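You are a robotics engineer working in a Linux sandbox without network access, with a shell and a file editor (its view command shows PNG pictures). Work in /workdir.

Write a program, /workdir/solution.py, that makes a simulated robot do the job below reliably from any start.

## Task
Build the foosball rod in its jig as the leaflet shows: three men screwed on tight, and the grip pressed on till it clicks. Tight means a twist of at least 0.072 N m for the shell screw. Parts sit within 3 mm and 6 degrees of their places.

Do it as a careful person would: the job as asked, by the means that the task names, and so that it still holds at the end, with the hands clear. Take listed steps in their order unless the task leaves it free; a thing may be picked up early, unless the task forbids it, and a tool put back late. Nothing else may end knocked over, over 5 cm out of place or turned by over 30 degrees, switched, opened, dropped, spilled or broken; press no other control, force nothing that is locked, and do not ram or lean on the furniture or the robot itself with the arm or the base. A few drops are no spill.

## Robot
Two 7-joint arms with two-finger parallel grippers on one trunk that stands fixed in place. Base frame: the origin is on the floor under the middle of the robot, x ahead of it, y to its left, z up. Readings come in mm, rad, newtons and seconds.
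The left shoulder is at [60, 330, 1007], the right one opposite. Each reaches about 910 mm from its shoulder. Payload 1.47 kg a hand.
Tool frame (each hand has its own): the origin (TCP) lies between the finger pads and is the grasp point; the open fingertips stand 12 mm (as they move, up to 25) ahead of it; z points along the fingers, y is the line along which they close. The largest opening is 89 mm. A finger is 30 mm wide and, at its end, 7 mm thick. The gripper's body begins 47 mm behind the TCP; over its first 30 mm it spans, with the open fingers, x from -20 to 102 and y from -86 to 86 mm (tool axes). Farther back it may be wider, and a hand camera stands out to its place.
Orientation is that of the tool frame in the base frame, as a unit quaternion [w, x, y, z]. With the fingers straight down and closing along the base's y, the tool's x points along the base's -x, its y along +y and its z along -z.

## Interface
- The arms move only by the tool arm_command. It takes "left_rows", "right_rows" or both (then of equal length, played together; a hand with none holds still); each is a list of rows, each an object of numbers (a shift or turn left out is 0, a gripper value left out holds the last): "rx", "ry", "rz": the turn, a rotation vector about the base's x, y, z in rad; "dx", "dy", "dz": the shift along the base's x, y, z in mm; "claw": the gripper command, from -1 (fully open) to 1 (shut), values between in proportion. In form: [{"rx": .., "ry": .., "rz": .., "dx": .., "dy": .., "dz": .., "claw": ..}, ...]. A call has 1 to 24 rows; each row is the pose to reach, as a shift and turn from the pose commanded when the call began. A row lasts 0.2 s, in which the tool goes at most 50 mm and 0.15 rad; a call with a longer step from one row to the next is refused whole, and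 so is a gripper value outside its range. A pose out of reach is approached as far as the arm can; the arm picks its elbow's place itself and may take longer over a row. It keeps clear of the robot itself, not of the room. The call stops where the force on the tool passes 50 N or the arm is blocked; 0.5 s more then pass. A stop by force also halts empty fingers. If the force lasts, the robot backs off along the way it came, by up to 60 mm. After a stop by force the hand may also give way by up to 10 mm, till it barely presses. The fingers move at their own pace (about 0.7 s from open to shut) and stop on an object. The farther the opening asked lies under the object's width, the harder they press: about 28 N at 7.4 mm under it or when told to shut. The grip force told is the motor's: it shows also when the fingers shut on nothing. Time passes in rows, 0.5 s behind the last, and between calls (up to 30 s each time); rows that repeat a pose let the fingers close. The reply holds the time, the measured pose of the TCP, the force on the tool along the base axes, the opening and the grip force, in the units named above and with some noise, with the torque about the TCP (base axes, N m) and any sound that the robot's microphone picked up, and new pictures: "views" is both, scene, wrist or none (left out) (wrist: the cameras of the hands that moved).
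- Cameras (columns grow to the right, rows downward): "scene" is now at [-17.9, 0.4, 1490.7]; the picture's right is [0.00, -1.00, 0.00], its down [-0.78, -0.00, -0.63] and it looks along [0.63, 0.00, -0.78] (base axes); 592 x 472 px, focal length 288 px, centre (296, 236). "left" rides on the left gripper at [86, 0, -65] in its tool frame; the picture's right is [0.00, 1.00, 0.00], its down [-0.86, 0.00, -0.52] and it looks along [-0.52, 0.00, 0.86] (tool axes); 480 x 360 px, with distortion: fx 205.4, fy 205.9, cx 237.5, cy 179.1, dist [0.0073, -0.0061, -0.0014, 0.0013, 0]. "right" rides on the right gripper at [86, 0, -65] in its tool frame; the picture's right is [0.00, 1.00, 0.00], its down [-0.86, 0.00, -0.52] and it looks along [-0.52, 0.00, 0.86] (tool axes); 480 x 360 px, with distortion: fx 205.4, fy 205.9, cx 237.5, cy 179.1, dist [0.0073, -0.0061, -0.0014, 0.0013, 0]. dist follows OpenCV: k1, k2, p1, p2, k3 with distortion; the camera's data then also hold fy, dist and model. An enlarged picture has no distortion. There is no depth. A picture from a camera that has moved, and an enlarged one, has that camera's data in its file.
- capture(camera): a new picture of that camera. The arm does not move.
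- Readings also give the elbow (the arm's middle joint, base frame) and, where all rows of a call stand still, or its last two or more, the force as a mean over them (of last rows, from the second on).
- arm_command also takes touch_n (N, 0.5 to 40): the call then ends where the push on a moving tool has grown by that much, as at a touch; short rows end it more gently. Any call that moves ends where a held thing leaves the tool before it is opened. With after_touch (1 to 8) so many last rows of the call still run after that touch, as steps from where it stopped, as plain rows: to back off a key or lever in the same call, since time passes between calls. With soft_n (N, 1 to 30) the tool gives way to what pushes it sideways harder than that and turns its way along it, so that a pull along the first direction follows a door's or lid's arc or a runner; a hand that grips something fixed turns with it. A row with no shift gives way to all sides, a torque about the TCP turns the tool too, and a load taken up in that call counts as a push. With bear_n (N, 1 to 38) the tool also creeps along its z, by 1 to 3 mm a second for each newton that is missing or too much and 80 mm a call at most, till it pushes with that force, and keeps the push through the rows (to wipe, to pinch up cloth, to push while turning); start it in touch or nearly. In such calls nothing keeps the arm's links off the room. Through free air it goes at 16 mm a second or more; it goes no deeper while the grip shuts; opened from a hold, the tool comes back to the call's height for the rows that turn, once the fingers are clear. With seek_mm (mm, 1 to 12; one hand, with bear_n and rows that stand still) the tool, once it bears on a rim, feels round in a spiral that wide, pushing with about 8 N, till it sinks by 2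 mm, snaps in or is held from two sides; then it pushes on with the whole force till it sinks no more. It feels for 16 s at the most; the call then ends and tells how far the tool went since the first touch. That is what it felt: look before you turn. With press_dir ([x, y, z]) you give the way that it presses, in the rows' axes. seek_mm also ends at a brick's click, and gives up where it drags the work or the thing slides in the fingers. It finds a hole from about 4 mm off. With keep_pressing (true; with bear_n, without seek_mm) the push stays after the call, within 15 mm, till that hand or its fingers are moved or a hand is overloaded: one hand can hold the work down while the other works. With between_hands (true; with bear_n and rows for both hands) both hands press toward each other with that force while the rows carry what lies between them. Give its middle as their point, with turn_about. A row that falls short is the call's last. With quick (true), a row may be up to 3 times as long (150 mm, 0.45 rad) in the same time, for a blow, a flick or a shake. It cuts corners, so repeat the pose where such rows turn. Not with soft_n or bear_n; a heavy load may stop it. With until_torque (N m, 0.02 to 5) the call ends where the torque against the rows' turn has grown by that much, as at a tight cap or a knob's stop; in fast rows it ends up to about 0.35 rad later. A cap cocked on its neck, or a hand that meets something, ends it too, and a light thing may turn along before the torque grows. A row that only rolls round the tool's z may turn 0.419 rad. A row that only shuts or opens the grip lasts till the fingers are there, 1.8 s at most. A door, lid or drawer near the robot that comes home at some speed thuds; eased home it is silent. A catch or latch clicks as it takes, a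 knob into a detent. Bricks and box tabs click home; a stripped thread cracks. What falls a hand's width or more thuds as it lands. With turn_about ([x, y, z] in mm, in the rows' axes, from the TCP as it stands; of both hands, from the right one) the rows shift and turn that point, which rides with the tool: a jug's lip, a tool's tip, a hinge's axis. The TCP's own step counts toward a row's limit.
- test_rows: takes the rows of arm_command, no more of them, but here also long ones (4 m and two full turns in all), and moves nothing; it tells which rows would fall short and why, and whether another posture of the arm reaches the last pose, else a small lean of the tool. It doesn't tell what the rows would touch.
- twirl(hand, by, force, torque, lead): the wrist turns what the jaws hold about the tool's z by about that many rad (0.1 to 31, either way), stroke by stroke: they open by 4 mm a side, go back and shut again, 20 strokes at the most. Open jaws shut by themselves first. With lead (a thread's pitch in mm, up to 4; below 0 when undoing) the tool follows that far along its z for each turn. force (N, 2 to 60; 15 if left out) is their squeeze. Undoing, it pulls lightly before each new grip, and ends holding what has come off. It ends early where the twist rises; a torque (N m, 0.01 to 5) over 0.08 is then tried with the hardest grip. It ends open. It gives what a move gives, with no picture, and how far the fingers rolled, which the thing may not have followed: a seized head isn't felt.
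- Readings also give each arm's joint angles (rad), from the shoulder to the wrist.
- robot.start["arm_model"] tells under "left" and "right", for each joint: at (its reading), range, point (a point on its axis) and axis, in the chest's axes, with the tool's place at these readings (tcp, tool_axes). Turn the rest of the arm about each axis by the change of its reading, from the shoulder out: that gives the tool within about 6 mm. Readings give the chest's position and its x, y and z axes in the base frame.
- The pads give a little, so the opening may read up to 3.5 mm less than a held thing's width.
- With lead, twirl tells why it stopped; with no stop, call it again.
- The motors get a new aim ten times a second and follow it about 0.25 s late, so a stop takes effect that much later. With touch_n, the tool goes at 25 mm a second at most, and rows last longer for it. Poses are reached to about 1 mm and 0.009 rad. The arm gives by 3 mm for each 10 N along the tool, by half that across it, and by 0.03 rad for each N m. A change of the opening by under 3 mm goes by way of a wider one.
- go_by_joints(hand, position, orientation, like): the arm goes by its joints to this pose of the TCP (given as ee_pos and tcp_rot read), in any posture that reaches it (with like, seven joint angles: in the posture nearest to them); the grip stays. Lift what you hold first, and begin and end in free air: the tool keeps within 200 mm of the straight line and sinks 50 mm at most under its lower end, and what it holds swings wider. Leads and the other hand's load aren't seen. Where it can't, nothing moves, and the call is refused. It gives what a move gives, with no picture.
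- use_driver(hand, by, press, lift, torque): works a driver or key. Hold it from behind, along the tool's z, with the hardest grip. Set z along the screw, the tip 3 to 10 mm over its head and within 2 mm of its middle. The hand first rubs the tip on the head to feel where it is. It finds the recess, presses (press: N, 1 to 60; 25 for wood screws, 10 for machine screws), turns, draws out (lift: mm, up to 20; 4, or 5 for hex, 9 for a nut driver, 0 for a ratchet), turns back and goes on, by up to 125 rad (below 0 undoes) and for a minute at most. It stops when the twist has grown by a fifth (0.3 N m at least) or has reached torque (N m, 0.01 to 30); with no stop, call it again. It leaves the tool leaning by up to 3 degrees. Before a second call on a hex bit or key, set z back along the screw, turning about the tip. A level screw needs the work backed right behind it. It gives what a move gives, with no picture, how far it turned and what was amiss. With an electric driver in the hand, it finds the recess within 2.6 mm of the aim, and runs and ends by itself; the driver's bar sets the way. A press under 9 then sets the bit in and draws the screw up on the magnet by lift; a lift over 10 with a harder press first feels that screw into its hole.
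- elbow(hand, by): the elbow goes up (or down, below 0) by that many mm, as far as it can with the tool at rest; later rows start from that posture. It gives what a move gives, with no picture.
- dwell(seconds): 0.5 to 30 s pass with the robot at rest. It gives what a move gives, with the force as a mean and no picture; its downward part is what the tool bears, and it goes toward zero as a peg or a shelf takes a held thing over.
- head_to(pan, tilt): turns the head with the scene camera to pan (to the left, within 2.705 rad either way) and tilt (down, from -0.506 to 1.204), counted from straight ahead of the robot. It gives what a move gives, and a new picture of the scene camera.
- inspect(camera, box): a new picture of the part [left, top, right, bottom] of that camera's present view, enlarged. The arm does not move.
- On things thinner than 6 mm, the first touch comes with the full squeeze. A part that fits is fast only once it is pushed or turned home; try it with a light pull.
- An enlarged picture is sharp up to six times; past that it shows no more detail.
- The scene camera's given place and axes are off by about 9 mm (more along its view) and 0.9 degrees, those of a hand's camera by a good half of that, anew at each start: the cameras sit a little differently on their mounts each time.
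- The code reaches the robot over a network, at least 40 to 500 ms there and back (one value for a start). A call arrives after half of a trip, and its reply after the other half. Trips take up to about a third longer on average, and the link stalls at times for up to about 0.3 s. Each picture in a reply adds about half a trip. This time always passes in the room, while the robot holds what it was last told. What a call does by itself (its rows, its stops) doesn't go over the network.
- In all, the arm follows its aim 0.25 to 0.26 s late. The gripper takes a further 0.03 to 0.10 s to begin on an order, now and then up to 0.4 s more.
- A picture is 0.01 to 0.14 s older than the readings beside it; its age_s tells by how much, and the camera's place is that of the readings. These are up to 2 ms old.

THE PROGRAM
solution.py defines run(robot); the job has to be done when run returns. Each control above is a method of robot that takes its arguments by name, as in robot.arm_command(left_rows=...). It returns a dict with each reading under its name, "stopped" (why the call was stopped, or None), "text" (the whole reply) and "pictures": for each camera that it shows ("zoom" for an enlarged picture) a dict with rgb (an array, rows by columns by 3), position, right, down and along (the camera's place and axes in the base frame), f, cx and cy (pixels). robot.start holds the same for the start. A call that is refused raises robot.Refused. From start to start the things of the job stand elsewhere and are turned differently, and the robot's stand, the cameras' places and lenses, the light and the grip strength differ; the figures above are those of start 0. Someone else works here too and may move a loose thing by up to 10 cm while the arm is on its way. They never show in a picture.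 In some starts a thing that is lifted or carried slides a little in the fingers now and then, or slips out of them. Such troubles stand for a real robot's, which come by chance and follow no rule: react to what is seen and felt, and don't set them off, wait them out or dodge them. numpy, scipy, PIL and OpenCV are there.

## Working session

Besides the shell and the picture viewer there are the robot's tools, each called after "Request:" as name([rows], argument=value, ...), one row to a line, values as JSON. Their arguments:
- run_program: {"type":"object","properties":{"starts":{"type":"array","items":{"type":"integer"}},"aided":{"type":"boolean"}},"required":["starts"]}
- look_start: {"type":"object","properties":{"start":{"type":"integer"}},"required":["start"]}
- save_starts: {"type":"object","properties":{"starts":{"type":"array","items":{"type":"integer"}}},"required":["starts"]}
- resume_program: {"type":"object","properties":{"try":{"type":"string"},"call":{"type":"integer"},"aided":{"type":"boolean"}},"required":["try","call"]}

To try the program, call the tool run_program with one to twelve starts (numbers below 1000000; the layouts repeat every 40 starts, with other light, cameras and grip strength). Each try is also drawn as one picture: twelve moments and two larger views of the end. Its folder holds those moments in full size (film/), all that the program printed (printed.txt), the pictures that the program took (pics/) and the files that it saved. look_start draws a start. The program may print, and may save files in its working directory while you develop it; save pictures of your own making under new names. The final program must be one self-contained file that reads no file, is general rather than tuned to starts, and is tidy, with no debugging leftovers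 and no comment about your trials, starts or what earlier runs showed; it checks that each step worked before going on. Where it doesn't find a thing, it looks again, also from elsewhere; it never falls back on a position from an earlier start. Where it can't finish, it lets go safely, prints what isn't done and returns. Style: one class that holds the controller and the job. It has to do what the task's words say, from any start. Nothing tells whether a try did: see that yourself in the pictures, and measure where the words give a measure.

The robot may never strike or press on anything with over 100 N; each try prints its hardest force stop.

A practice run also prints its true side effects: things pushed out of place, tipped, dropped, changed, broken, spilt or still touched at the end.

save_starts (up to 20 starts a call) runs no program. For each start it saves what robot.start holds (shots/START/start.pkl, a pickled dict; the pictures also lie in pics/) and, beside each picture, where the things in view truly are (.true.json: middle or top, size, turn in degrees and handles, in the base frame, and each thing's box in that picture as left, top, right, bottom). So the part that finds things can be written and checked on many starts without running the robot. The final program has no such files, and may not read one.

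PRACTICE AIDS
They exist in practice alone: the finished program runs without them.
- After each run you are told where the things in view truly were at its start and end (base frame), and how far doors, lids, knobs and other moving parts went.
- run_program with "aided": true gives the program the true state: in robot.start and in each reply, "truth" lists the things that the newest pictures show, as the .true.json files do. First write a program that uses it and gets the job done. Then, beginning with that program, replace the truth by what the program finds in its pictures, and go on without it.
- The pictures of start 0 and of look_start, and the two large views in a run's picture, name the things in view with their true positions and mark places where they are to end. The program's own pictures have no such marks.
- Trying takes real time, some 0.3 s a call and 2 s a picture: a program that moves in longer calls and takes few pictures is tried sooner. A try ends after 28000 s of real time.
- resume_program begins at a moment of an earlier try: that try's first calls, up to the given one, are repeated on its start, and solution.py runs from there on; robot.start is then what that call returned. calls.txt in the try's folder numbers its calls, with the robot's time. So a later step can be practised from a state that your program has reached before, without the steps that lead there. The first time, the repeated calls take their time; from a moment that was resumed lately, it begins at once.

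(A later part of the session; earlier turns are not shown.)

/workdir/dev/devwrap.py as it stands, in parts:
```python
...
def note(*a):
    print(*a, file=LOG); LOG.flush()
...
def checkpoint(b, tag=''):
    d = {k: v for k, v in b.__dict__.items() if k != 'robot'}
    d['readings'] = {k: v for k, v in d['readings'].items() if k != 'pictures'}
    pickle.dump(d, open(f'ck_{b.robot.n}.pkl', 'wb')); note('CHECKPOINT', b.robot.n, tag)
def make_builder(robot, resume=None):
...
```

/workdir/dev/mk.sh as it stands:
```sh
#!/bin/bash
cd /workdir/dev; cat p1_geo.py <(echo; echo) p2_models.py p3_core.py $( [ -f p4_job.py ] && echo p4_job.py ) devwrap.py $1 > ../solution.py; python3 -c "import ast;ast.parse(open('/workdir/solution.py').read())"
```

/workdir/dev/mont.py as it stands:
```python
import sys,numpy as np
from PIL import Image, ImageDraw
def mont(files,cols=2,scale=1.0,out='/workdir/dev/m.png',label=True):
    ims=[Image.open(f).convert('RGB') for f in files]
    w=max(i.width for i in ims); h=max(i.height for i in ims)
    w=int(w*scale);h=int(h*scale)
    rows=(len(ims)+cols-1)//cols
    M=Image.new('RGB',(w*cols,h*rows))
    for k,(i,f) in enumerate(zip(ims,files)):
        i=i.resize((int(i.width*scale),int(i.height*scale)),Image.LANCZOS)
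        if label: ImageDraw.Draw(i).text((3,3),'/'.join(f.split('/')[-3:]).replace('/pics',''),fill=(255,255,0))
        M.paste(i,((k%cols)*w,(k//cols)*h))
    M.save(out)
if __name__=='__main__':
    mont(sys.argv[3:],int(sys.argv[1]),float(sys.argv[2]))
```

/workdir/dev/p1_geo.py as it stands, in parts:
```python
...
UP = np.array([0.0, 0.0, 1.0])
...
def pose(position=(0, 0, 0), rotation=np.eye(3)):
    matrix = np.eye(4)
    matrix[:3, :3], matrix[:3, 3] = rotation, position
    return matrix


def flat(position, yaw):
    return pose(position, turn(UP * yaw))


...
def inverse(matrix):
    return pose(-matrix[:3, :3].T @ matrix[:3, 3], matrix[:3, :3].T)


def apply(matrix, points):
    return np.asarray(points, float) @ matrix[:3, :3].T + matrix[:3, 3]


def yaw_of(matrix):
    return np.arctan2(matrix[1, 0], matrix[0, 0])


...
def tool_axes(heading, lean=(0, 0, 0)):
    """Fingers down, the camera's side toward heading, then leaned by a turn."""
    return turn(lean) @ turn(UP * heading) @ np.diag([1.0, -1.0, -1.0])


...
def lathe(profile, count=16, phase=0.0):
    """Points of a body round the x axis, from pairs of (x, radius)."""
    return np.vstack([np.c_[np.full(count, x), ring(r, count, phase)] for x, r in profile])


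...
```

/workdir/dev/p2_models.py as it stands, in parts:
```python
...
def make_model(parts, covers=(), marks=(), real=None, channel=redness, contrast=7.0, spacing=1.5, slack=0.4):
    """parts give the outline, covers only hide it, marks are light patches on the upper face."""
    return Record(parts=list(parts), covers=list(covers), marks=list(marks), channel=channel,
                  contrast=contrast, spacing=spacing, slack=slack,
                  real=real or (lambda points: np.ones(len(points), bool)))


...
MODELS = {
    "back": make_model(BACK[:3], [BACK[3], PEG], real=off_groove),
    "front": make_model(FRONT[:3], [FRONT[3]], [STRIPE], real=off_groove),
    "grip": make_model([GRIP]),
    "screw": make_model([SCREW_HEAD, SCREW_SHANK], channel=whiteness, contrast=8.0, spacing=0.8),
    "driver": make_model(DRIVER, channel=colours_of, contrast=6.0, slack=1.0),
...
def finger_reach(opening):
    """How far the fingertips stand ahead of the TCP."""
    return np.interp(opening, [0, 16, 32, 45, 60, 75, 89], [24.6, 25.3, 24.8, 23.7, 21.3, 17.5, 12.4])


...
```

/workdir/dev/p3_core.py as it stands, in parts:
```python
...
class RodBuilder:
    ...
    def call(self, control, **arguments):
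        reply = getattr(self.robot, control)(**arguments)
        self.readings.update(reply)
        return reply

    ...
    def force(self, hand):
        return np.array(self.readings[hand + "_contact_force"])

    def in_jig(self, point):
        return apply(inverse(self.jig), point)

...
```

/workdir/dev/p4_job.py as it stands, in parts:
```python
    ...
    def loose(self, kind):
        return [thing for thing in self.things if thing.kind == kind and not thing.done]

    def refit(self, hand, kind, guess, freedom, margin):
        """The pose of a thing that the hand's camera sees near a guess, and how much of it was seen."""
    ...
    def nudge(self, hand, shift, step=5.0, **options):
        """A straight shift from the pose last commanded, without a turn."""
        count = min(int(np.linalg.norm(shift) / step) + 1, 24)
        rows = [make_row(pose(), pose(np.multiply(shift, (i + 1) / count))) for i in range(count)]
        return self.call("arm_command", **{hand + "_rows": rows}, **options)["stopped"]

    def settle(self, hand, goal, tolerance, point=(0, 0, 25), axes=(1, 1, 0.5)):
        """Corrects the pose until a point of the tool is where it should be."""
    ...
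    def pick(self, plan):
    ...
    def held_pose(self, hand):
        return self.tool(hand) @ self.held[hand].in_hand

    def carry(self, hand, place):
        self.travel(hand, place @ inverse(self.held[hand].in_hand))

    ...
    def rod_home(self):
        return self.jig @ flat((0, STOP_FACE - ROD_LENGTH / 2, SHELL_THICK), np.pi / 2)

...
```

Request:
run_program(starts=[2,40,41,43,44,45,46,47,48,49])

```text
start 2: the program ran to its end; ended at 8 s after 7 calls; force stops 0; side effects: none; picture: runs/023_start2/film.png
truly, at the start (base frame, mm): foosball man back shell middle [520.0, 176.0, 749.0], turned -88.0 degrees; foosball man front shell middle [498.0, -425.0, 746.0], turned 111.0 degrees; foosball man back shell middle [525.0, 234.0, 749.0], turned -90.0 degrees; foosball man front shell middle [517.0, -523.0, 746.0], turned 95.0 degrees; foosball man back shell middle [520.0, 333.0, 749.0], turned 165.0 degrees; foosball man front shell middle [544.0, -645.0, 746.0], turned -108.0 degrees; spare foosball rod middle [764.0, -130.0, 760.0], turned -180.0 degrees; shell screw middle [452.0, -46.0, 753.0], turned -68.0 degrees; shell screw middle [462.0, -14.0, 753.0], turned 54.0 degrees; shell screw middle [727.0, -141.0, 753.0], turned 114.0 degrees; rod grip middle [696.0, -493.0, 756.0], turned -6.0 degrees; cross screwdriver middle [482.0, -206.0, 755.0], turned 94.0 degrees
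truly, at the end (base frame, mm): foosball man back shell middle [520.0, 176.0, 749.0], turned -88.0 degrees; foosball man front shell middle [498.0, -425.0, 746.0], turned 111.0 degrees; foosball man back shell middle [525.0, 234.0, 749.0], turned -90.0 degrees; foosball man front shell middle [517.0, -523.0, 746.0], turned 95.0 degrees; foosball man back shell middle [520.0, 333.0, 749.0], turned 165.0 degrees; foosball man front shell middle [544.0, -645.0, 746.0], turned -108.0 degrees; spare foosball rod middle [764.0, -130.0, 760.0], turned -180.0 degrees; shell screw middle [452.0, -46.0, 753.0], turned -68.0 degrees; shell screw middle [462.0, -14.0, 753.0], turned 54.0 degrees; rod grip middle [696.0, -493.0, 756.0], turned -6.0 degrees; cross screwdriver middle [482.0, -206.0, 755.0], turned 94.0 degrees

start 40: the program ran to its end; ended at 9 s after 7 calls; force stops 0; side effects: none; picture: runs/023_start40/film.png
truly, at the start (base frame, mm): foosball man back shell middle [520.0, 106.0, 749.0], turned 156.0 degrees; foosball man front shell middle [576.0, -665.0, 746.0], turned -164.0 degrees; foosball man back shell middle [594.0, 386.0, 749.0], turned -67.0 degrees; foosball man front shell middle [548.0, -428.0, 746.0], turned -106.0 degrees; foosball man back shell middle [581.0, 294.0, 749.0], turned -87.0 degrees; foosball man front shell middle [786.0, -638.0, 746.0], turned 83.0 degrees; spare foosball rod middle [814.0, -130.0, 760.0], turned 180.0 degrees; shell screw middle [569.0, 248.0, 753.0], turned -50.0 degrees; shell screw middle [519.0, -72.0, 753.0], turned 107.0 degrees; shell screw middle [771.0, 18.0, 753.0], turned -69.0 degrees; rod grip middle [649.0, -482.0, 756.0], turned -26.0 degrees; cross screwdriver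 middle [547.0, -252.0, 755.0], turned 92.0 degrees
truly, at the end (base frame, mm): foosball man back shell middle [520.0, 106.0, 749.0], turned 156.0 degrees; foosball man front shell middle [576.0, -665.0, 746.0], turned -164.0 degrees; foosball man back shell middle [594.0, 386.0, 749.0], turned -67.0 degrees; foosball man front shell middle [548.0, -428.0, 746.0], turned -106.0 degrees; foosball man back shell middle [581.0, 294.0, 749.0], turned -87.0 degrees; foosball man front shell middle [786.0, -638.0, 746.0], turned 83.0 degrees; spare foosball rod middle [814.0, -130.0, 760.0], turned 180.0 degrees; shell screw middle [569.0, 248.0, 753.0], turned -50.0 degrees; shell screw middle [519.0, -72.0, 753.0], turned 107.0 degrees; shell screw middle [771.0, 18.0, 753.0], turned -69.0 degrees; rod grip middle [649.0, -482.0, 756.0], turned -26.0 degrees; cross screwdriver middle [547.0, -252.0, 755.0], turned 92.0 degrees

start 41: the program ran to its end; ended at 8 s after 7 calls; force stops 0; side effects: none; picture: runs/023_start41/film.png
truly, at the start (base frame, mm): foosball man back shell middle [586.0, 170.0, 749.0], turned -87.0 degrees; foosball man front shell middle [650.0, -542.0, 746.0], turned -155.0 degrees; foosball man back shell middle [577.0, 257.0, 749.0], turned -89.0 degrees; foosball man front shell middle [554.0, -488.0, 746.0], turned -166.0 degrees; foosball man back shell middle [599.0, 389.0, 749.0], turned -100.0 degrees; foosball man front shell middle [712.0, -643.0, 746.0], turned -88.0 degrees; spare foosball rod middle [814.0, -130.0, 760.0], turned 180.0 degrees; shell screw middle [523.0, 46.0, 753.0], turned 38.0 degrees; shell screw middle [491.0, -288.0, 753.0], turned 4.0 degrees; shell screw middle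 [763.0, 228.0, 753.0], turned 118.0 degrees; rod grip middle [745.0, -459.0, 756.0], turned -6.0 degrees; cross screwdriver middle [550.0, -284.0, 755.0], turned 83.0 degrees
truly, at the end (base frame, mm): foosball man back shell middle [586.0, 170.0, 749.0], turned -87.0 degrees; foosball man front shell middle [650.0, -542.0, 746.0], turned -155.0 degrees; foosball man back shell middle [577.0, 257.0, 749.0], turned -89.0 degrees; foosball man front shell middle [554.0, -488.0, 746.0], turned -166.0 degrees; foosball man back shell middle [599.0, 389.0, 749.0], turned -100.0 degrees; foosball man front shell middle [712.0, -643.0, 746.0], turned -88.0 degrees; spare foosball rod middle [814.0, -130.0, 760.0], turned 180.0 degrees; shell screw middle [523.0, 46.0, 753.0], turned 38.0 degrees; shell screw middle [491.0, -288.0, 753.0], turned 4.0 degrees; shell screw middle [763.0, 228.0, 753.0], turned 118.0 degrees; rod grip middle [745.0, -459.0, 756.0], turned -6.0 degrees; cross screwdriver middle [550.0, -284.0, 755.0], turned 83.0 degrees

start 43: the program ran to its end; ended at 9 s after 7 calls; force stops 0; side effects: none; picture: runs/023_start43/film.png
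truly, at the start (base frame, mm): foosball man back shell middle [426.0, 368.0, 749.0], turned -79.0 degrees; foosball man front shell middle [455.0, -221.0, 746.0], turned 84.0 degrees; foosball man back shell middle [439.0, 429.0, 749.0], turned -90.0 degrees; foosball man front shell middle [506.0, -308.0, 746.0], turned -86.0 degrees; foosball man back shell middle [431.0, 494.0, 749.0], turned -87.0 degrees; foosball man front shell middle [490.0, -439.0, 746.0], turned 70.0 degrees; spare foosball rod middle [664.0, 70.0, 760.0], turned 180.0 degrees; shell screw middle [471.0, 573.0, 753.0], turned 25.0 degrees; shell screw middle [396.0, -173.0, 753.0], turned -160.0 degrees; shell screw middle [382.0, 101.0, 753.0], turned -129.0 degrees; rod grip middle [736.0, -293.0, 756.0], turned -34.0 degrees; cross screwdriver middle [395.0, -46.0, 755.0], turned 86.0 degrees
truly, at the end (base frame, mm): foosball man back shell middle [426.0, 368.0, 749.0], turned -79.0 degrees; foosball man front shell middle [455.0, -221.0, 746.0], turned 84.0 degrees; foosball man back shell middle [439.0, 429.0, 749.0], turned -90.0 degrees; foosball man front shell middle [506.0, -308.0, 746.0], turned -86.0 degrees; foosball man back shell middle [431.0, 494.0, 749.0], turned -87.0 degrees; foosball man front shell middle [490.0, -439.0, 746.0], turned 70.0 degrees; spare foosball rod middle [664.0, 70.0, 760.0], turned 180.0 degrees; shell screw middle [471.0, 573.0, 753.0], turned 25.0 degrees; shell screw middle [396.0, -173.0, 753.0], turned -160.0 degrees; shell screw middle [382.0, 101.0, 753.0], turned -129.0 degrees; rod grip middle [736.0, -293.0, 756.0], turned -34.0 degrees; cross screwdriver middle [395.0, -46.0, 755.0], turned 86.0 degrees

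start 44: the program ran to its end; ended at 8 s after 7 calls; force stops 0; side effects: none; picture: runs/023_start44/film.png
truly, at the start (base frame, mm): foosball man back shell middle [455.0, 278.0, 749.0], turned 29.0 degrees; foosball man front shell middle [488.0, -303.0, 746.0], turned 95.0 degrees; foosball man back shell middle [490.0, 384.0, 749.0], turned 94.0 degrees; foosball man front shell middle [467.0, -416.0, 746.0], turned -128.0 degrees; foosball man back shell middle [483.0, 510.0, 749.0], turned -120.0 degrees; foosball man front shell middle [591.0, -598.0, 746.0], turned 38.0 degrees; spare foosball rod middle [714.0, -30.0, 760.0], turned 180.0 degrees; shell screw middle [386.0, 357.0, 753.0], turned 153.0 degrees; shell screw middle [398.0, 109.0, 753.0], turned 54.0 degrees; shell screw middle [672.0, 205.0, 753.0], turned 4.0 degrees; rod grip middle [604.0, -357.0, 756.0], turned -16.0 degrees; cross screwdriver middle [436.0, -81.0, 755.0], turned 79.0 degrees
truly, at the end (base frame, mm): foosball man back shell middle [455.0, 278.0, 749.0], turned 29.0 degrees; foosball man front shell middle [488.0, -303.0, 746.0], turned 95.0 degrees; foosball man back shell middle [490.0, 384.0, 749.0], turned 94.0 degrees; foosball man front shell middle [467.0, -416.0, 746.0], turned -128.0 degrees; foosball man back shell middle [483.0, 510.0, 749.0], turned -120.0 degrees; foosball man front shell middle [591.0, -598.0, 746.0], turned 38.0 degrees; spare foosball rod middle [714.0, -30.0, 760.0], turned 180.0 degrees; shell screw middle [386.0, 357.0, 753.0], turned 153.0 degrees; shell screw middle [398.0, 109.0, 753.0], turned 54.0 degrees; shell screw middle [672.0, 205.0, 753.0], turned 4.0 degrees; rod grip middle [604.0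, -357.0, 756.0], turned -16.0 degrees; cross screwdriver middle [436.0, -81.0, 755.0], turned 79.0 degrees

start 45: the program ran to its end; ended at 10 s after 7 calls; force stops 0; side effects: none; picture: runs/023_start45/film.png
truly, at the start (base frame, mm): foosball man back shell middle [479.0, 302.0, 749.0], turned -77.0 degrees; foosball man front shell middle [467.0, -282.0, 746.0], turned -96.0 degrees; foosball man back shell middle [462.0, 377.0, 749.0], turned -85.0 degrees; foosball man front shell middle [476.0, -361.0, 746.0], turned -106.0 degrees; foosball man back shell middle [448.0, 493.0, 749.0], turned -171.0 degrees; foosball man front shell middle [598.0, -516.0, 746.0], turned -168.0 degrees; spare foosball rod middle [714.0, 20.0, 760.0], turned -180.0 degrees; shell screw middle [680.0, 323.0, 753.0], turned -31.0 degrees; shell screw middle [390.0, 252.0, 753.0], turned 40.0 degrees; rod grip middle [604.0, -340.0, 756.0], turned -38.0 degrees; cross screwdriver middle [419.0, -63.0, 755.0], turned 86.0 degrees
truly, at the end (base frame, mm): foosball man back shell middle [479.0, 302.0, 749.0], turned -77.0 degrees; foosball man front shell middle [467.0, -282.0, 746.0], turned -96.0 degrees; foosball man back shell middle [462.0, 377.0, 749.0], turned -85.0 degrees; foosball man front shell middle [476.0, -361.0, 746.0], turned -106.0 degrees; foosball man back shell middle [448.0, 493.0, 749.0], turned -171.0 degrees; foosball man front shell middle [598.0, -516.0, 746.0], turned -168.0 degrees; spare foosball rod middle [714.0, 20.0, 760.0], turned -180.0 degrees; shell screw middle [680.0, 323.0, 753.0], turned -31.0 degrees; shell screw middle [390.0, 252.0, 753.0], turned 40.0 degrees; rod grip middle [604.0, -340.0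, 756.0], turned -38.0 degrees; cross screwdriver middle [419.0, -63.0, 755.0], turned 86.0 degrees

start 46: the program ran to its end; ended at 10 s after 7 calls; force stops 0; side effects: none; picture: runs/023_start46/film.png
truly, at the start (base frame, mm): foosball man back shell middle [536.0, 265.0, 749.0], turned -78.0 degrees; foosball man front shell middle [581.0, -327.0, 746.0], turned -100.0 degrees; foosball man back shell middle [517.0, 341.0, 749.0], turned -79.0 degrees; foosball man front shell middle [521.0, -427.0, 746.0], turned -77.0 degrees; foosball man back shell middle [540.0, 484.0, 749.0], turned -67.0 degrees; foosball man front shell middle [622.0, -566.0, 746.0], turned 148.0 degrees; spare foosball rod middle [764.0, -30.0, 760.0], turned -180.0 degrees; shell screw middle [721.0, -27.0, 753.0], turned -52.0 degrees; shell screw middle [500.0, 207.0, 753.0], turned 56.0 degrees; shell screw middle [485.0, 15.0, 753.0], turned 60.0 degrees; rod grip middle [673.0, -430.0, 756.0], turned -42.0 degrees; cross screwdriver middle [512.0, -173.0, 755.0], turned 88.0 degrees
truly, at the end (base frame, mm): foosball man back shell middle [536.0, 265.0, 749.0], turned -78.0 degrees; foosball man front shell middle [581.0, -327.0, 746.0], turned -100.0 degrees; foosball man back shell middle [517.0, 341.0, 749.0], turned -79.0 degrees; foosball man front shell middle [521.0, -427.0, 746.0], turned -77.0 degrees; foosball man back shell middle [540.0, 484.0, 749.0], turned -67.0 degrees; foosball man front shell middle [622.0, -566.0, 746.0], turned 148.0 degrees; spare foosball rod middle [764.0, -30.0, 760.0], turned -180.0 degrees; shell screw middle [721.0, -27.0, 753.0], turned -52.0 degrees; shell screw middle [500.0, 207.0, 753.0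], turned 56.0 degrees; shell screw middle [485.0, 15.0, 753.0], turned 60.0 degrees; rod grip middle [673.0, -430.0, 756.0], turned -42.0 degrees; cross screwdriver middle [512.0, -173.0, 755.0], turned 88.0 degrees

start 47: the program ran to its end; ended at 8 s after 7 calls; force stops 0; side effects: none; picture: runs/023_start47/film.png
truly, at the start (base frame, mm): foosball man back shell middle [577.0, 336.0, 749.0], turned 117.0 degrees; foosball man front shell middle [538.0, -307.0, 746.0], turned 153.0 degrees; foosball man back shell middle [592.0, 430.0, 749.0], turned -86.0 degrees; foosball man front shell middle [628.0, -480.0, 746.0], turned -86.0 degrees; foosball man back shell middle [569.0, 549.0, 749.0], turned -54.0 degrees; foosball man front shell middle [648.0, -328.0, 746.0], turned 147.0 degrees; spare foosball rod middle [814.0, 20.0, 760.0], turned 180.0 degrees; shell screw middle [498.0, 448.0, 753.0], turned -153.0 degrees; shell screw middle [515.0, 238.0, 753.0], turned -63.0 degrees; shell screw middle [529.0, 45.0, 753.0], turned 141.0 degrees; rod grip middle [757.0, -363.0, 756.0], turned -24.0 degrees; cross screwdriver middle [523.0, -122.0, 755.0], turned 91.0 degrees
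truly, at the end (base frame, mm): foosball man back shell middle [577.0, 336.0, 749.0], turned 117.0 degrees; foosball man front shell middle [538.0, -307.0, 746.0], turned 153.0 degrees; foosball man back shell middle [592.0, 430.0, 749.0], turned -86.0 degrees; foosball man front shell middle [628.0, -480.0, 746.0], turned -86.0 degrees; foosball man back shell middle [569.0, 549.0, 749.0], turned -54.0 degrees; foosball man front shell middle [648.0, -328.0, 746.0], turned 147.0 degrees; spare foosball rod middle [814.0, 20.0, 760.0], turned 180.0 degrees; shell screw middle [498.0, 448.0, 753.0], turned -153.0 degrees; shell screw middle [515.0, 238.0, 753.0], turned -63.0 degrees; shell screw middle [529.0, 45.0, 753.0], turned 141.0 degrees; rod grip middle [757.0, -363.0, 756.0], turned -24.0 degrees; cross screwdriver middle [523.0, -122.0, 755.0], turned 91.0 degrees

start 48: the program ran to its end; ended at 9 s after 7 calls; force stops 0; side effects: none; picture: runs/023_start48/film.png
truly, at the start (base frame, mm): foosball man back shell middle [558.0, 193.0, 749.0], turned -57.0 degrees; foosball man front shell middle [505.0, -579.0, 746.0], turned -18.0 degrees; foosball man back shell middle [531.0, 282.0, 749.0], turned -92.0 degrees; foosball man front shell middle [536.0, -371.0, 746.0], turned -99.0 degrees; foosball man back shell middle [542.0, 405.0, 749.0], turned -74.0 degrees; foosball man front shell middle [612.0, -479.0, 746.0], turned 33.0 degrees; spare foosball rod middle [764.0, -80.0, 760.0], turned 180.0 degrees; shell screw middle [464.0, 31.0, 753.0], turned 2.0 degrees; shell screw middle [525.0, 79.0, 753.0], turned 13.0 degrees; shell screw middle [479.0, 242.0, 753.0], turned -56.0 degrees; rod grip middle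 [708.0, -412.0, 756.0], turned -21.0 degrees; cross screwdriver middle [490.0, -221.0, 755.0], turned 86.0 degrees
truly, at the end (base frame, mm): foosball man back shell middle [558.0, 193.0, 749.0], turned -57.0 degrees; foosball man front shell middle [505.0, -579.0, 746.0], turned -18.0 degrees; foosball man back shell middle [531.0, 282.0, 749.0], turned -92.0 degrees; foosball man front shell middle [536.0, -371.0, 746.0], turned -99.0 degrees; foosball man back shell middle [542.0, 405.0, 749.0], turned -74.0 degrees; foosball man front shell middle [612.0, -479.0, 746.0], turned 33.0 degrees; spare foosball rod middle [764.0, -80.0, 760.0], turned 180.0 degrees; shell screw middle [464.0, 31.0, 753.0], turned 2.0 degrees; shell screw middle [525.0, 79.0, 753.0], turned 13.0 degrees; shell screw middle [479.0, 242.0, 753.0], turned -56.0 degrees; rod grip middle [708.0, -412.0, 756.0], turned -21.0 degrees; cross screwdriver middle [490.0, -221.0, 755.0], turned 86.0 degrees

start 49: the program ran to its end; ended at 9 s after 7 calls; force stops 0; side effects: none; picture: runs/023_start49/film.png
truly, at the start (base frame, mm): foosball man back shell middle [492.0, 207.0, 749.0], turned -112.0 degrees; foosball man front shell middle [471.0, -372.0, 747.0], turned -111.0 degrees; foosball man back shell middle [468.0, 299.0, 749.0], turned -78.0 degrees; foosball man front shell middle [468.0, -481.0, 746.0], turned -107.0 degrees; foosball man back shell middle [538.0, 420.0, 749.0], turned 105.0 degrees; foosball man front shell middle [549.0, -643.0, 746.0], turned -127.0 degrees; spare foosball rod middle [714.0, -80.0, 760.0], turned 180.0 degrees; shell screw middle [412.0, 102.0, 753.0], turned -39.0 degrees; shell screw middle [754.0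, 141.0, 753.0], turned 104.0 degrees; shell screw middle [480.0, -14.0, 753.0], turned 36.0 degrees; rod grip middle [603.0, -493.0, 756.0], turned -21.0 degrees; cross screwdriver middle [434.0, -132.0, 755.0], turned 92.0 degrees; leaflet middle [877.0, -72.0, 873.0], turned -90.0 degrees
truly, at the end (base frame, mm): foosball man back shell middle [492.0, 207.0, 749.0], turned -112.0 degrees; foosball man front shell middle [471.0, -372.0, 747.0], turned -111.0 degrees; foosball man back shell middle [468.0, 299.0, 749.0], turned -78.0 degrees; foosball man front shell middle [468.0, -481.0, 746.0], turned -107.0 degrees; foosball man back shell middle [538.0, 420.0, 749.0], turned 105.0 degrees; foosball man front shell middle [549.0, -643.0, 746.0], turned -127.0 degrees; spare foosball rod middle [714.0, -80.0, 760.0], turned 180.0 degrees; shell screw middle [412.0, 102.0, 753.0], turned -39.0 degrees; shell screw middle [754.0, 141.0, 753.0], turned 104.0 degrees; shell screw middle [480.0, -14.0, 753.0], turned 36.0 degrees; rod grip middle [603.0, -493.0, 756.0], turned -21.0 degrees; cross screwdriver middle [434.0, -132.0, 755.0], turned 92.0 degrees; leaflet middle [877.0, -72.0, 873.0], turned -90.0 degrees
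```

```bash
cd /workdir; grep . runs/023_*/g.txt
```

```text
runs/023_start2/g.txt:[np.float64(20.1), np.float64(22.6)] [np.float64(0.013), np.float64(0.021)]
runs/023_start40/g.txt:[np.float64(20.1), np.float64(22.8)] [np.float64(0.023), np.float64(0.011)]
runs/023_start41/g.txt:[np.float64(20.0), np.float64(22.5)] [np.float64(0.022), np.float64(0.016)]
runs/023_start43/g.txt:[np.float64(22.5), np.float64(20.4)] [np.float64(0.021), np.float64(0.026)]
runs/023_start44/g.txt:[np.float64(20.2), np.float64(22.6)] [np.float64(0.027), np.float64(0.02)]
runs/023_start45/g.txt:[np.float64(17.9), np.float64(20.4)] [np.float64(0.019), np.float64(0.025)]
runs/023_start46/g.txt:[np.float64(22.6), np.float64(22.6)] [np.float64(0.013), np.float64(0.023)]
runs/023_start47/g.txt:[np.float64(17.1), np.float64(17.2)] [np.float64(0.025), np.float64(0.019)]
runs/023_start48/g.txt:[np.float64(22.8), np.float64(19.2)] [np.float64(0.02), np.float64(0.012)]
runs/023_start49/g.txt:[np.float64(20.8), np.float64(17.4)] [np.float64(0.017), np.float64(0.027)]
```

```bash
cd /workdir/dev; cat > x6.py <<'EOF'
def tr(b):
    o=b.call('inspect',camera='scene',box=[200,150,500,375])
    note([ (t['name'][-8:],t['centre'],t['yaw'],t['tilt']) for t in o['truth'] if 'rod' in t['name']])
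def run(robot):
    b = make_builder(robot, ('014', 318)); b.robot.n=336
    try:
        hand='right'
        b.nudge(hand,UP*60,step=20)
        MODELS['end']=make_model([lathe([(-450,7),(-449,8),(-380,8)],24)],[lathe([(-380,8),(-300,8)],24)],channel=colours_of,contrast=6.0)
        g=b.loose('grip')[0]
        if g.pose[1,0]<0: g.pose=g.pose@flat((0,0,0),np.pi)
        rot=tool_axes(yaw_of(g.pose)+np.pi)
        tool=pose(apply(g.pose,(-15,0,0))-rot[:,2]*(finger_reach(31)-12),rot)
        plan=Record(hand=hand,thing=g,in_hand=inverse(tool)@g.pose,width=31,opening=45)
        b.pick(plan); tr(b)
        rod=b.rod_home()
        front=rod@pose((-450-55,0,0))
        b.carry(hand,front@pose((-12,0,0)))
        b.call('capture',camera='right')
        place,share=b.refit(hand,'grip',b.held_pose(hand),(3,0.3,2,0.005,0.1,0.005),8)
        g.in_hand=inverse(b.tool(hand))@place
        rod,share=b.refit(hand,'end',rod,(2,2,2,0.001,0.001,0.001),8)
        front=rod@pose((-450-55,0,0))
        mouth=apply(g.in_hand,(55,0,0))
        b.settle(hand,front@pose((-4,0,0))@inverse(g.in_hand),0.4,mouth,axes=(1,0.3,1)); tr(b)
        checkpoint(b,'before')
        for i in range(12):
            st=b.nudge(hand,rod[:3,0]*10,step=2.5,touch_n=6)
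            note('mouth',b.in_jig(apply(b.held_pose(hand),(55,0,0))))
            if st: break
        tr(b); checkpoint(b,'touch')
        for i in range(12):
            st=b.nudge(hand,rod[:3,0]*3,step=1)
            note('mouth',b.in_jig(apply(b.held_pose(hand),(55,0,0)))); tr(b)
            if st or abs(b.force(hand)[1])>35: break
        b.call('capture',camera='right')
    except Exception:
        print(traceback.format_exc())
EOF
./mk.sh x6.py
```

```text
(no output)
```

Request:
resume_program(try="015_start2", call=336, aided=true)

```text
start 2: the program ran to its end; ended at 714 s after 49 calls; force stops 0; side effects: fr grip is still touched; picture: runs/024_start2/film.png
truly, at the start (base frame, mm): foosball man back shell middle [520.0, 176.0, 749.0], turned -88.0 degrees; foosball man front shell middle [498.0, -425.0, 746.0], turned 111.0 degrees; foosball man back shell middle [525.0, 234.0, 749.0], turned -90.0 degrees; foosball man front shell middle [517.0, -523.0, 746.0], turned 95.0 degrees; foosball man back shell middle [520.0, 333.0, 749.0], turned 165.0 degrees; foosball man front shell middle [544.0, -645.0, 746.0], turned -108.0 degrees; spare foosball rod middle [764.0, -130.0, 760.0], turned -180.0 degrees; shell screw middle [452.0, -46.0, 753.0], turned -68.0 degrees; shell screw middle [462.0, -14.0, 753.0], turned 54.0 degrees; shell screw middle [727.0, -141.0, 753.0], turned 114.0 degrees; rod grip middle [696.0, -493.0, 756.0], turned -6.0 degrees; cross screwdriver middle [482.0, -206.0, 755.0], turned 94.0 degrees
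truly, at the end (base frame, mm): foosball man back shell middle [625.0, -320.0, 768.0], turned -90.0 degrees; foosball man front shell middle [624.0, -130.0, 778.0], turned -90.0 degrees; foosball man back shell middle [625.0, -130.0, 767.0], turned -90.0 degrees; foosball man front shell middle [625.0, 61.0, 777.0], turned -90.0 degrees; foosball man back shell middle [625.0, 60.0, 767.0], turned -91.0 degrees; foosball man front shell middle [623.0, -319.0, 778.0], turned -90.0 degrees; spare foosball rod middle [642.0, -130.0, 772.0], turned -178.0 degrees; rod grip middle [639.0, -618.0, 769.0], turned 90.0 degrees; cross screwdriver middle [482.0, -206.0, 755.0], turned 94.0 degrees
```

```bash
cd /workdir; P=runs/024_start2; cat $P/printed.txt; grep -v inspect $P/log.txt | cut -c1-230;  python3 dev/mont.py 3 1 $(ls $P/pics/*right.png | tail -2) $(ls $P/fit*.png)
```

```text
   #337 t671   rx4 [625.5, 59.7, 868.7] F[-0.6, 0.3, -0.2] T[-0.02, -0.03, -0.03] w14.7 g0.0  
   #338 t672   rx1 [621.7, 57.5, 884.6] F[-1.4, 0.3, -0.2] T[-0.01, 0.01, 0.0] w14.7 g0.0  
   #339 t675 go_by_joints {'hand': 'right', 'position': [699.603148958224, -506.920349287475, 882.7163393546083], 'orientation': [8.702523526547178e-21, 0.7900992206437849, -0.6129789731614645, 8.849201823737866e-21], 'like': [-0.
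   #340 t676   rx4 [699.3, -507.2, 819.5] F[0.8, 0.4, 1.2] T[0.01, -0.01, 0.01] w44.6 g0.0  
FIT grip share 1.00 moved [ 0.12 -0.3   0.39] [-0.5   1.93  3.42] in jig [  52.83 -362.56   -2.1 ]
   #342 t678   rx2 [700.7, -506.4, 788.0] F[0.3, 0.8, 1.2] T[-0.04, 0.02, -0.03] w44.6 g0.0  
   #343 t678   rx2 [700.3, -506.1, 786.2] F[0.7, -0.5, -0.6] T[0.01, -0.02, 0.0] w44.6 g0.0  
   #344 t680  {'touch_n': 4} rx4 [699.3, -506.2, 770.2] F[-0.9, -0.3, -0.6] T[0.0, -0.01, -0.03] w44.6 g0.0  
   #345 t681   rx2 [700.2, -506.2, 768.9] F[-0.2, -0.2, 0.8] T[0.03, 0.0, -0.01] w44.6 g0.0  
   #346 t682   rx1 [700.3, -506.2, 769.2] F[0.6, 0.0, 0.3] T[-0.01, 0.0, 0.01] w31.3 g28.1  
   #347 t683   rx3 [700.6, -506.7, 794.3] F[-0.4, 0.0, -0.4] T[-0.03, 0.01, 0.02] w31.3 g27.4  
[('ball rod', [643.0, -130.0, 771.0], -180.0, 90), ('rod grip', [697.0, -493.0, 781.0], 14.0, 90)]
   #349 t684   rx1 [701.0, -506.6, 818.6] F[-0.1, 0.8, 0.3] T[-0.03, -0.04, 0.01] w31.3 g27.4  
   #350 t687   rx6 [643.6, -658.8, 820.3] F[-0.5, -0.1, 0.0] T[0.01, 0.03, 0.0] w31.3 g28.1 q[-0.38, 0.86, -0.21, 1.21, 0.18, 1.09, 0.97]  
   #351 t689   rx4 [642.6, -661.7, 783.2] F[-0.2, -0.1, -0.9] T[0.0, -0.01, 0.02] w31.3 g28.5  
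   #352 t0 capture {'camera': 'right'}   
FIT grip share 0.97 moved [ 0.37 -0.35  0.19] [-0.49  9.18  5.48] in jig [  -0.44 -517.02   12.11]
FIT end share 0.47 moved [-1.06 -0.3  -4.33] [ 0.   -0.41  0.84] in jig [0.3  0.34 8.07]
   #355 t690   rx2 [644.0, -655.6, 780.3] F[-0.8, 0.5, -1.7] T[-0.01, 0.0, -0.01] w31.3 g28.0  
   #356 t691   rx2 [644.2, -653.7, 778.9] F[0.5, -0.4, -0.3] T[0.02, 0.0, 0.01] w31.3 g28.1  
[('ball rod', [643.0, -130.0, 771.0], -180.0, 90), ('rod grip', [644.0, -639.0, 766.0], 44.0, 91)]
CHECKPOINT 357 before
   #358 t693  {'touch_n': 6} rx5 [641.5, -649.1, 779.4] F[0.5, -4.8, -1.2] T[-0.06, 0.0, 0.0] w31.3 g28.5  
mouth [  -1.35 -449.39    8.07]
   #359 t695  {'touch_n': 6} rx5 [640.6, -649.1, 779.8] F[0.2, -0.3, -0.2] T[-0.01, -0.01, 0.01] w31.3 g28.2 STOP:stopped in row 5 (right hand): touch; the commanded pose now lies on the row's line, as far along as the tool got 
mouth [  -1.74 -449.49    7.97]
[('ball rod', [642.0, -130.0, 771.0], 180.0, 90), ('rod grip', [641.0, -635.0, 766.0], -9.0, 90)]
CHECKPOINT 360 touch
   #361 t696   rx4 [640.4, -649.1, 779.9] F[-0.3, -4.5, -1.2] T[-0.05, -0.03, -0.01] w31.3 g27.9  
mouth [  -1.84 -449.53    7.88]
[('ball rod', [642.0, -130.0, 771.0], 180.0, 90), ('rod grip', [640.0, -635.0, 766.0], -24.0, 90)]
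   #363 t698   rx4 [639.6, -648.8, 780.5] F[1.8, -7.3, -0.8] T[-0.08, -0.01, -0.09] w31.3 g27.6  
mouth [  -2.12 -449.3     8.18]
[('ball rod', [642.0, -130.0, 771.0], 180.0, 90), ('rod grip', [640.0, -635.0, 767.0], -39.0, 89)]
   #365 t699   rx4 [638.7, -648.7, 781.1] F[2.6, -11.8, -2.1] T[-0.11, -0.02, -0.23] w31.3 g27.8  
mouth [  -2.61 -449.31    8.29]
[('ball rod', [642.0, -129.0, 771.0], 180.0, 90), ('rod grip', [639.0, -635.0, 767.0], -45.0, 89)]
   #367 t701   rx4 [637.9, -648.9, 781.9] F[2.3, -14.1, -2.7] T[-0.18, 0.03, -0.2] w31.3 g27.6  
mouth [  -3.21 -449.56    8.89]
[('ball rod', [642.0, -129.0, 771.0], -180.0, 90), ('rod grip', [638.0, -635.0, 768.0], -54.0, 89)]
   #369 t702   rx4 [637.5, -648.8, 782.1] F[1.9, -18.2, -1.3] T[-0.16, -0.01, -0.16] w31.3 g28.0  
mouth [  -3.42 -449.51    8.9 ]
[('ball rod', [642.0, -129.0, 771.0], -180.0, 90), ('rod grip', [638.0, -634.0, 768.0], -59.0, 89)]
   #371 t704   rx4 [636.6, -648.5, 782.6] F[2.3, -20.7, -2.5] T[-0.2, -0.03, -0.24] w31.3 g27.8  
mouth [  -4.1  -449.24    9.3 ]
[('ball rod', [642.0, -129.0, 771.0], -180.0, 90), ('rod grip', [637.0, -634.0, 769.0], -62.0, 89)]
   #373 t706   rx4 [635.4, -647.7, 782.9] F[1.8, -23.9, -1.0] T[-0.2, 0.0, -0.35] w31.5 g28.1  
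mouth [  -4.8 -448.5    9.4]
[('ball rod', [642.0, -129.0, 771.0], -180.0, 90), ('rod grip', [636.0, -634.0, 769.0], -65.0, 89)]
   #375 t707   rx4 [635.1, -647.6, 783.3] F[-0.3, -27.2, -1.7] T[-0.3, 0.05, -0.33] w31.5 g27.8  
mouth [  -5.03 -448.47    9.51]
[('ball rod', [642.0, -129.0, 771.0], -180.0, 90), ('rod grip', [636.0, -634.0, 769.0], -70.0, 89)]
   #377 t709   rx4 [634.0, -647.5, 784.0] F[1.4, -27.8, -2.6] T[-0.37, -0.01, -0.42] w31.5 g28.1  
mouth [  -5.71 -448.46    9.92]
[('ball rod', [642.0, -129.0, 771.0], -180.0, 90), ('rod grip', [635.0, -634.0, 770.0], -73.0, 88)]
   #379 t710   rx4 [633.1, -647.0, 784.0] F[0.9, -30.6, -2.7] T[-0.39, -0.03, -0.51] w31.5 g28.1  
mouth [  -6.42 -448.01    9.72]
[('ball rod', [642.0, -129.0, 771.0], -180.0, 90), ('rod grip', [634.0, -634.0, 770.0], -80.0, 89)]
   #381 t712   rx4 [632.6, -643.7, 783.5] F[-0.3, -30.2, -3.0] T[-0.41, 0.04, -0.4] w31.5 g27.6  
mouth [  -7.05 -444.71    9.21]
[('ball rod', [642.0, -129.0, 772.0], -179.0, 90), ('rod grip', [633.0, -634.0, 770.0], 92.0, 92)]
   #383 t714   rx4 [638.7, -624.2, 781.8] F[2.3, -14.3, -1.5] T[-0.56, 0.01, -0.11] w31.1 g28.0  
mouth [  -2.57 -425.01    8.1 ]
[('ball rod', [642.0, -130.0, 772.0], -178.0, 90), ('rod grip', [639.0, -619.0, 769.0], 90.0, 97)]
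   #385 t0 capture {'camera': 'right'}   
```

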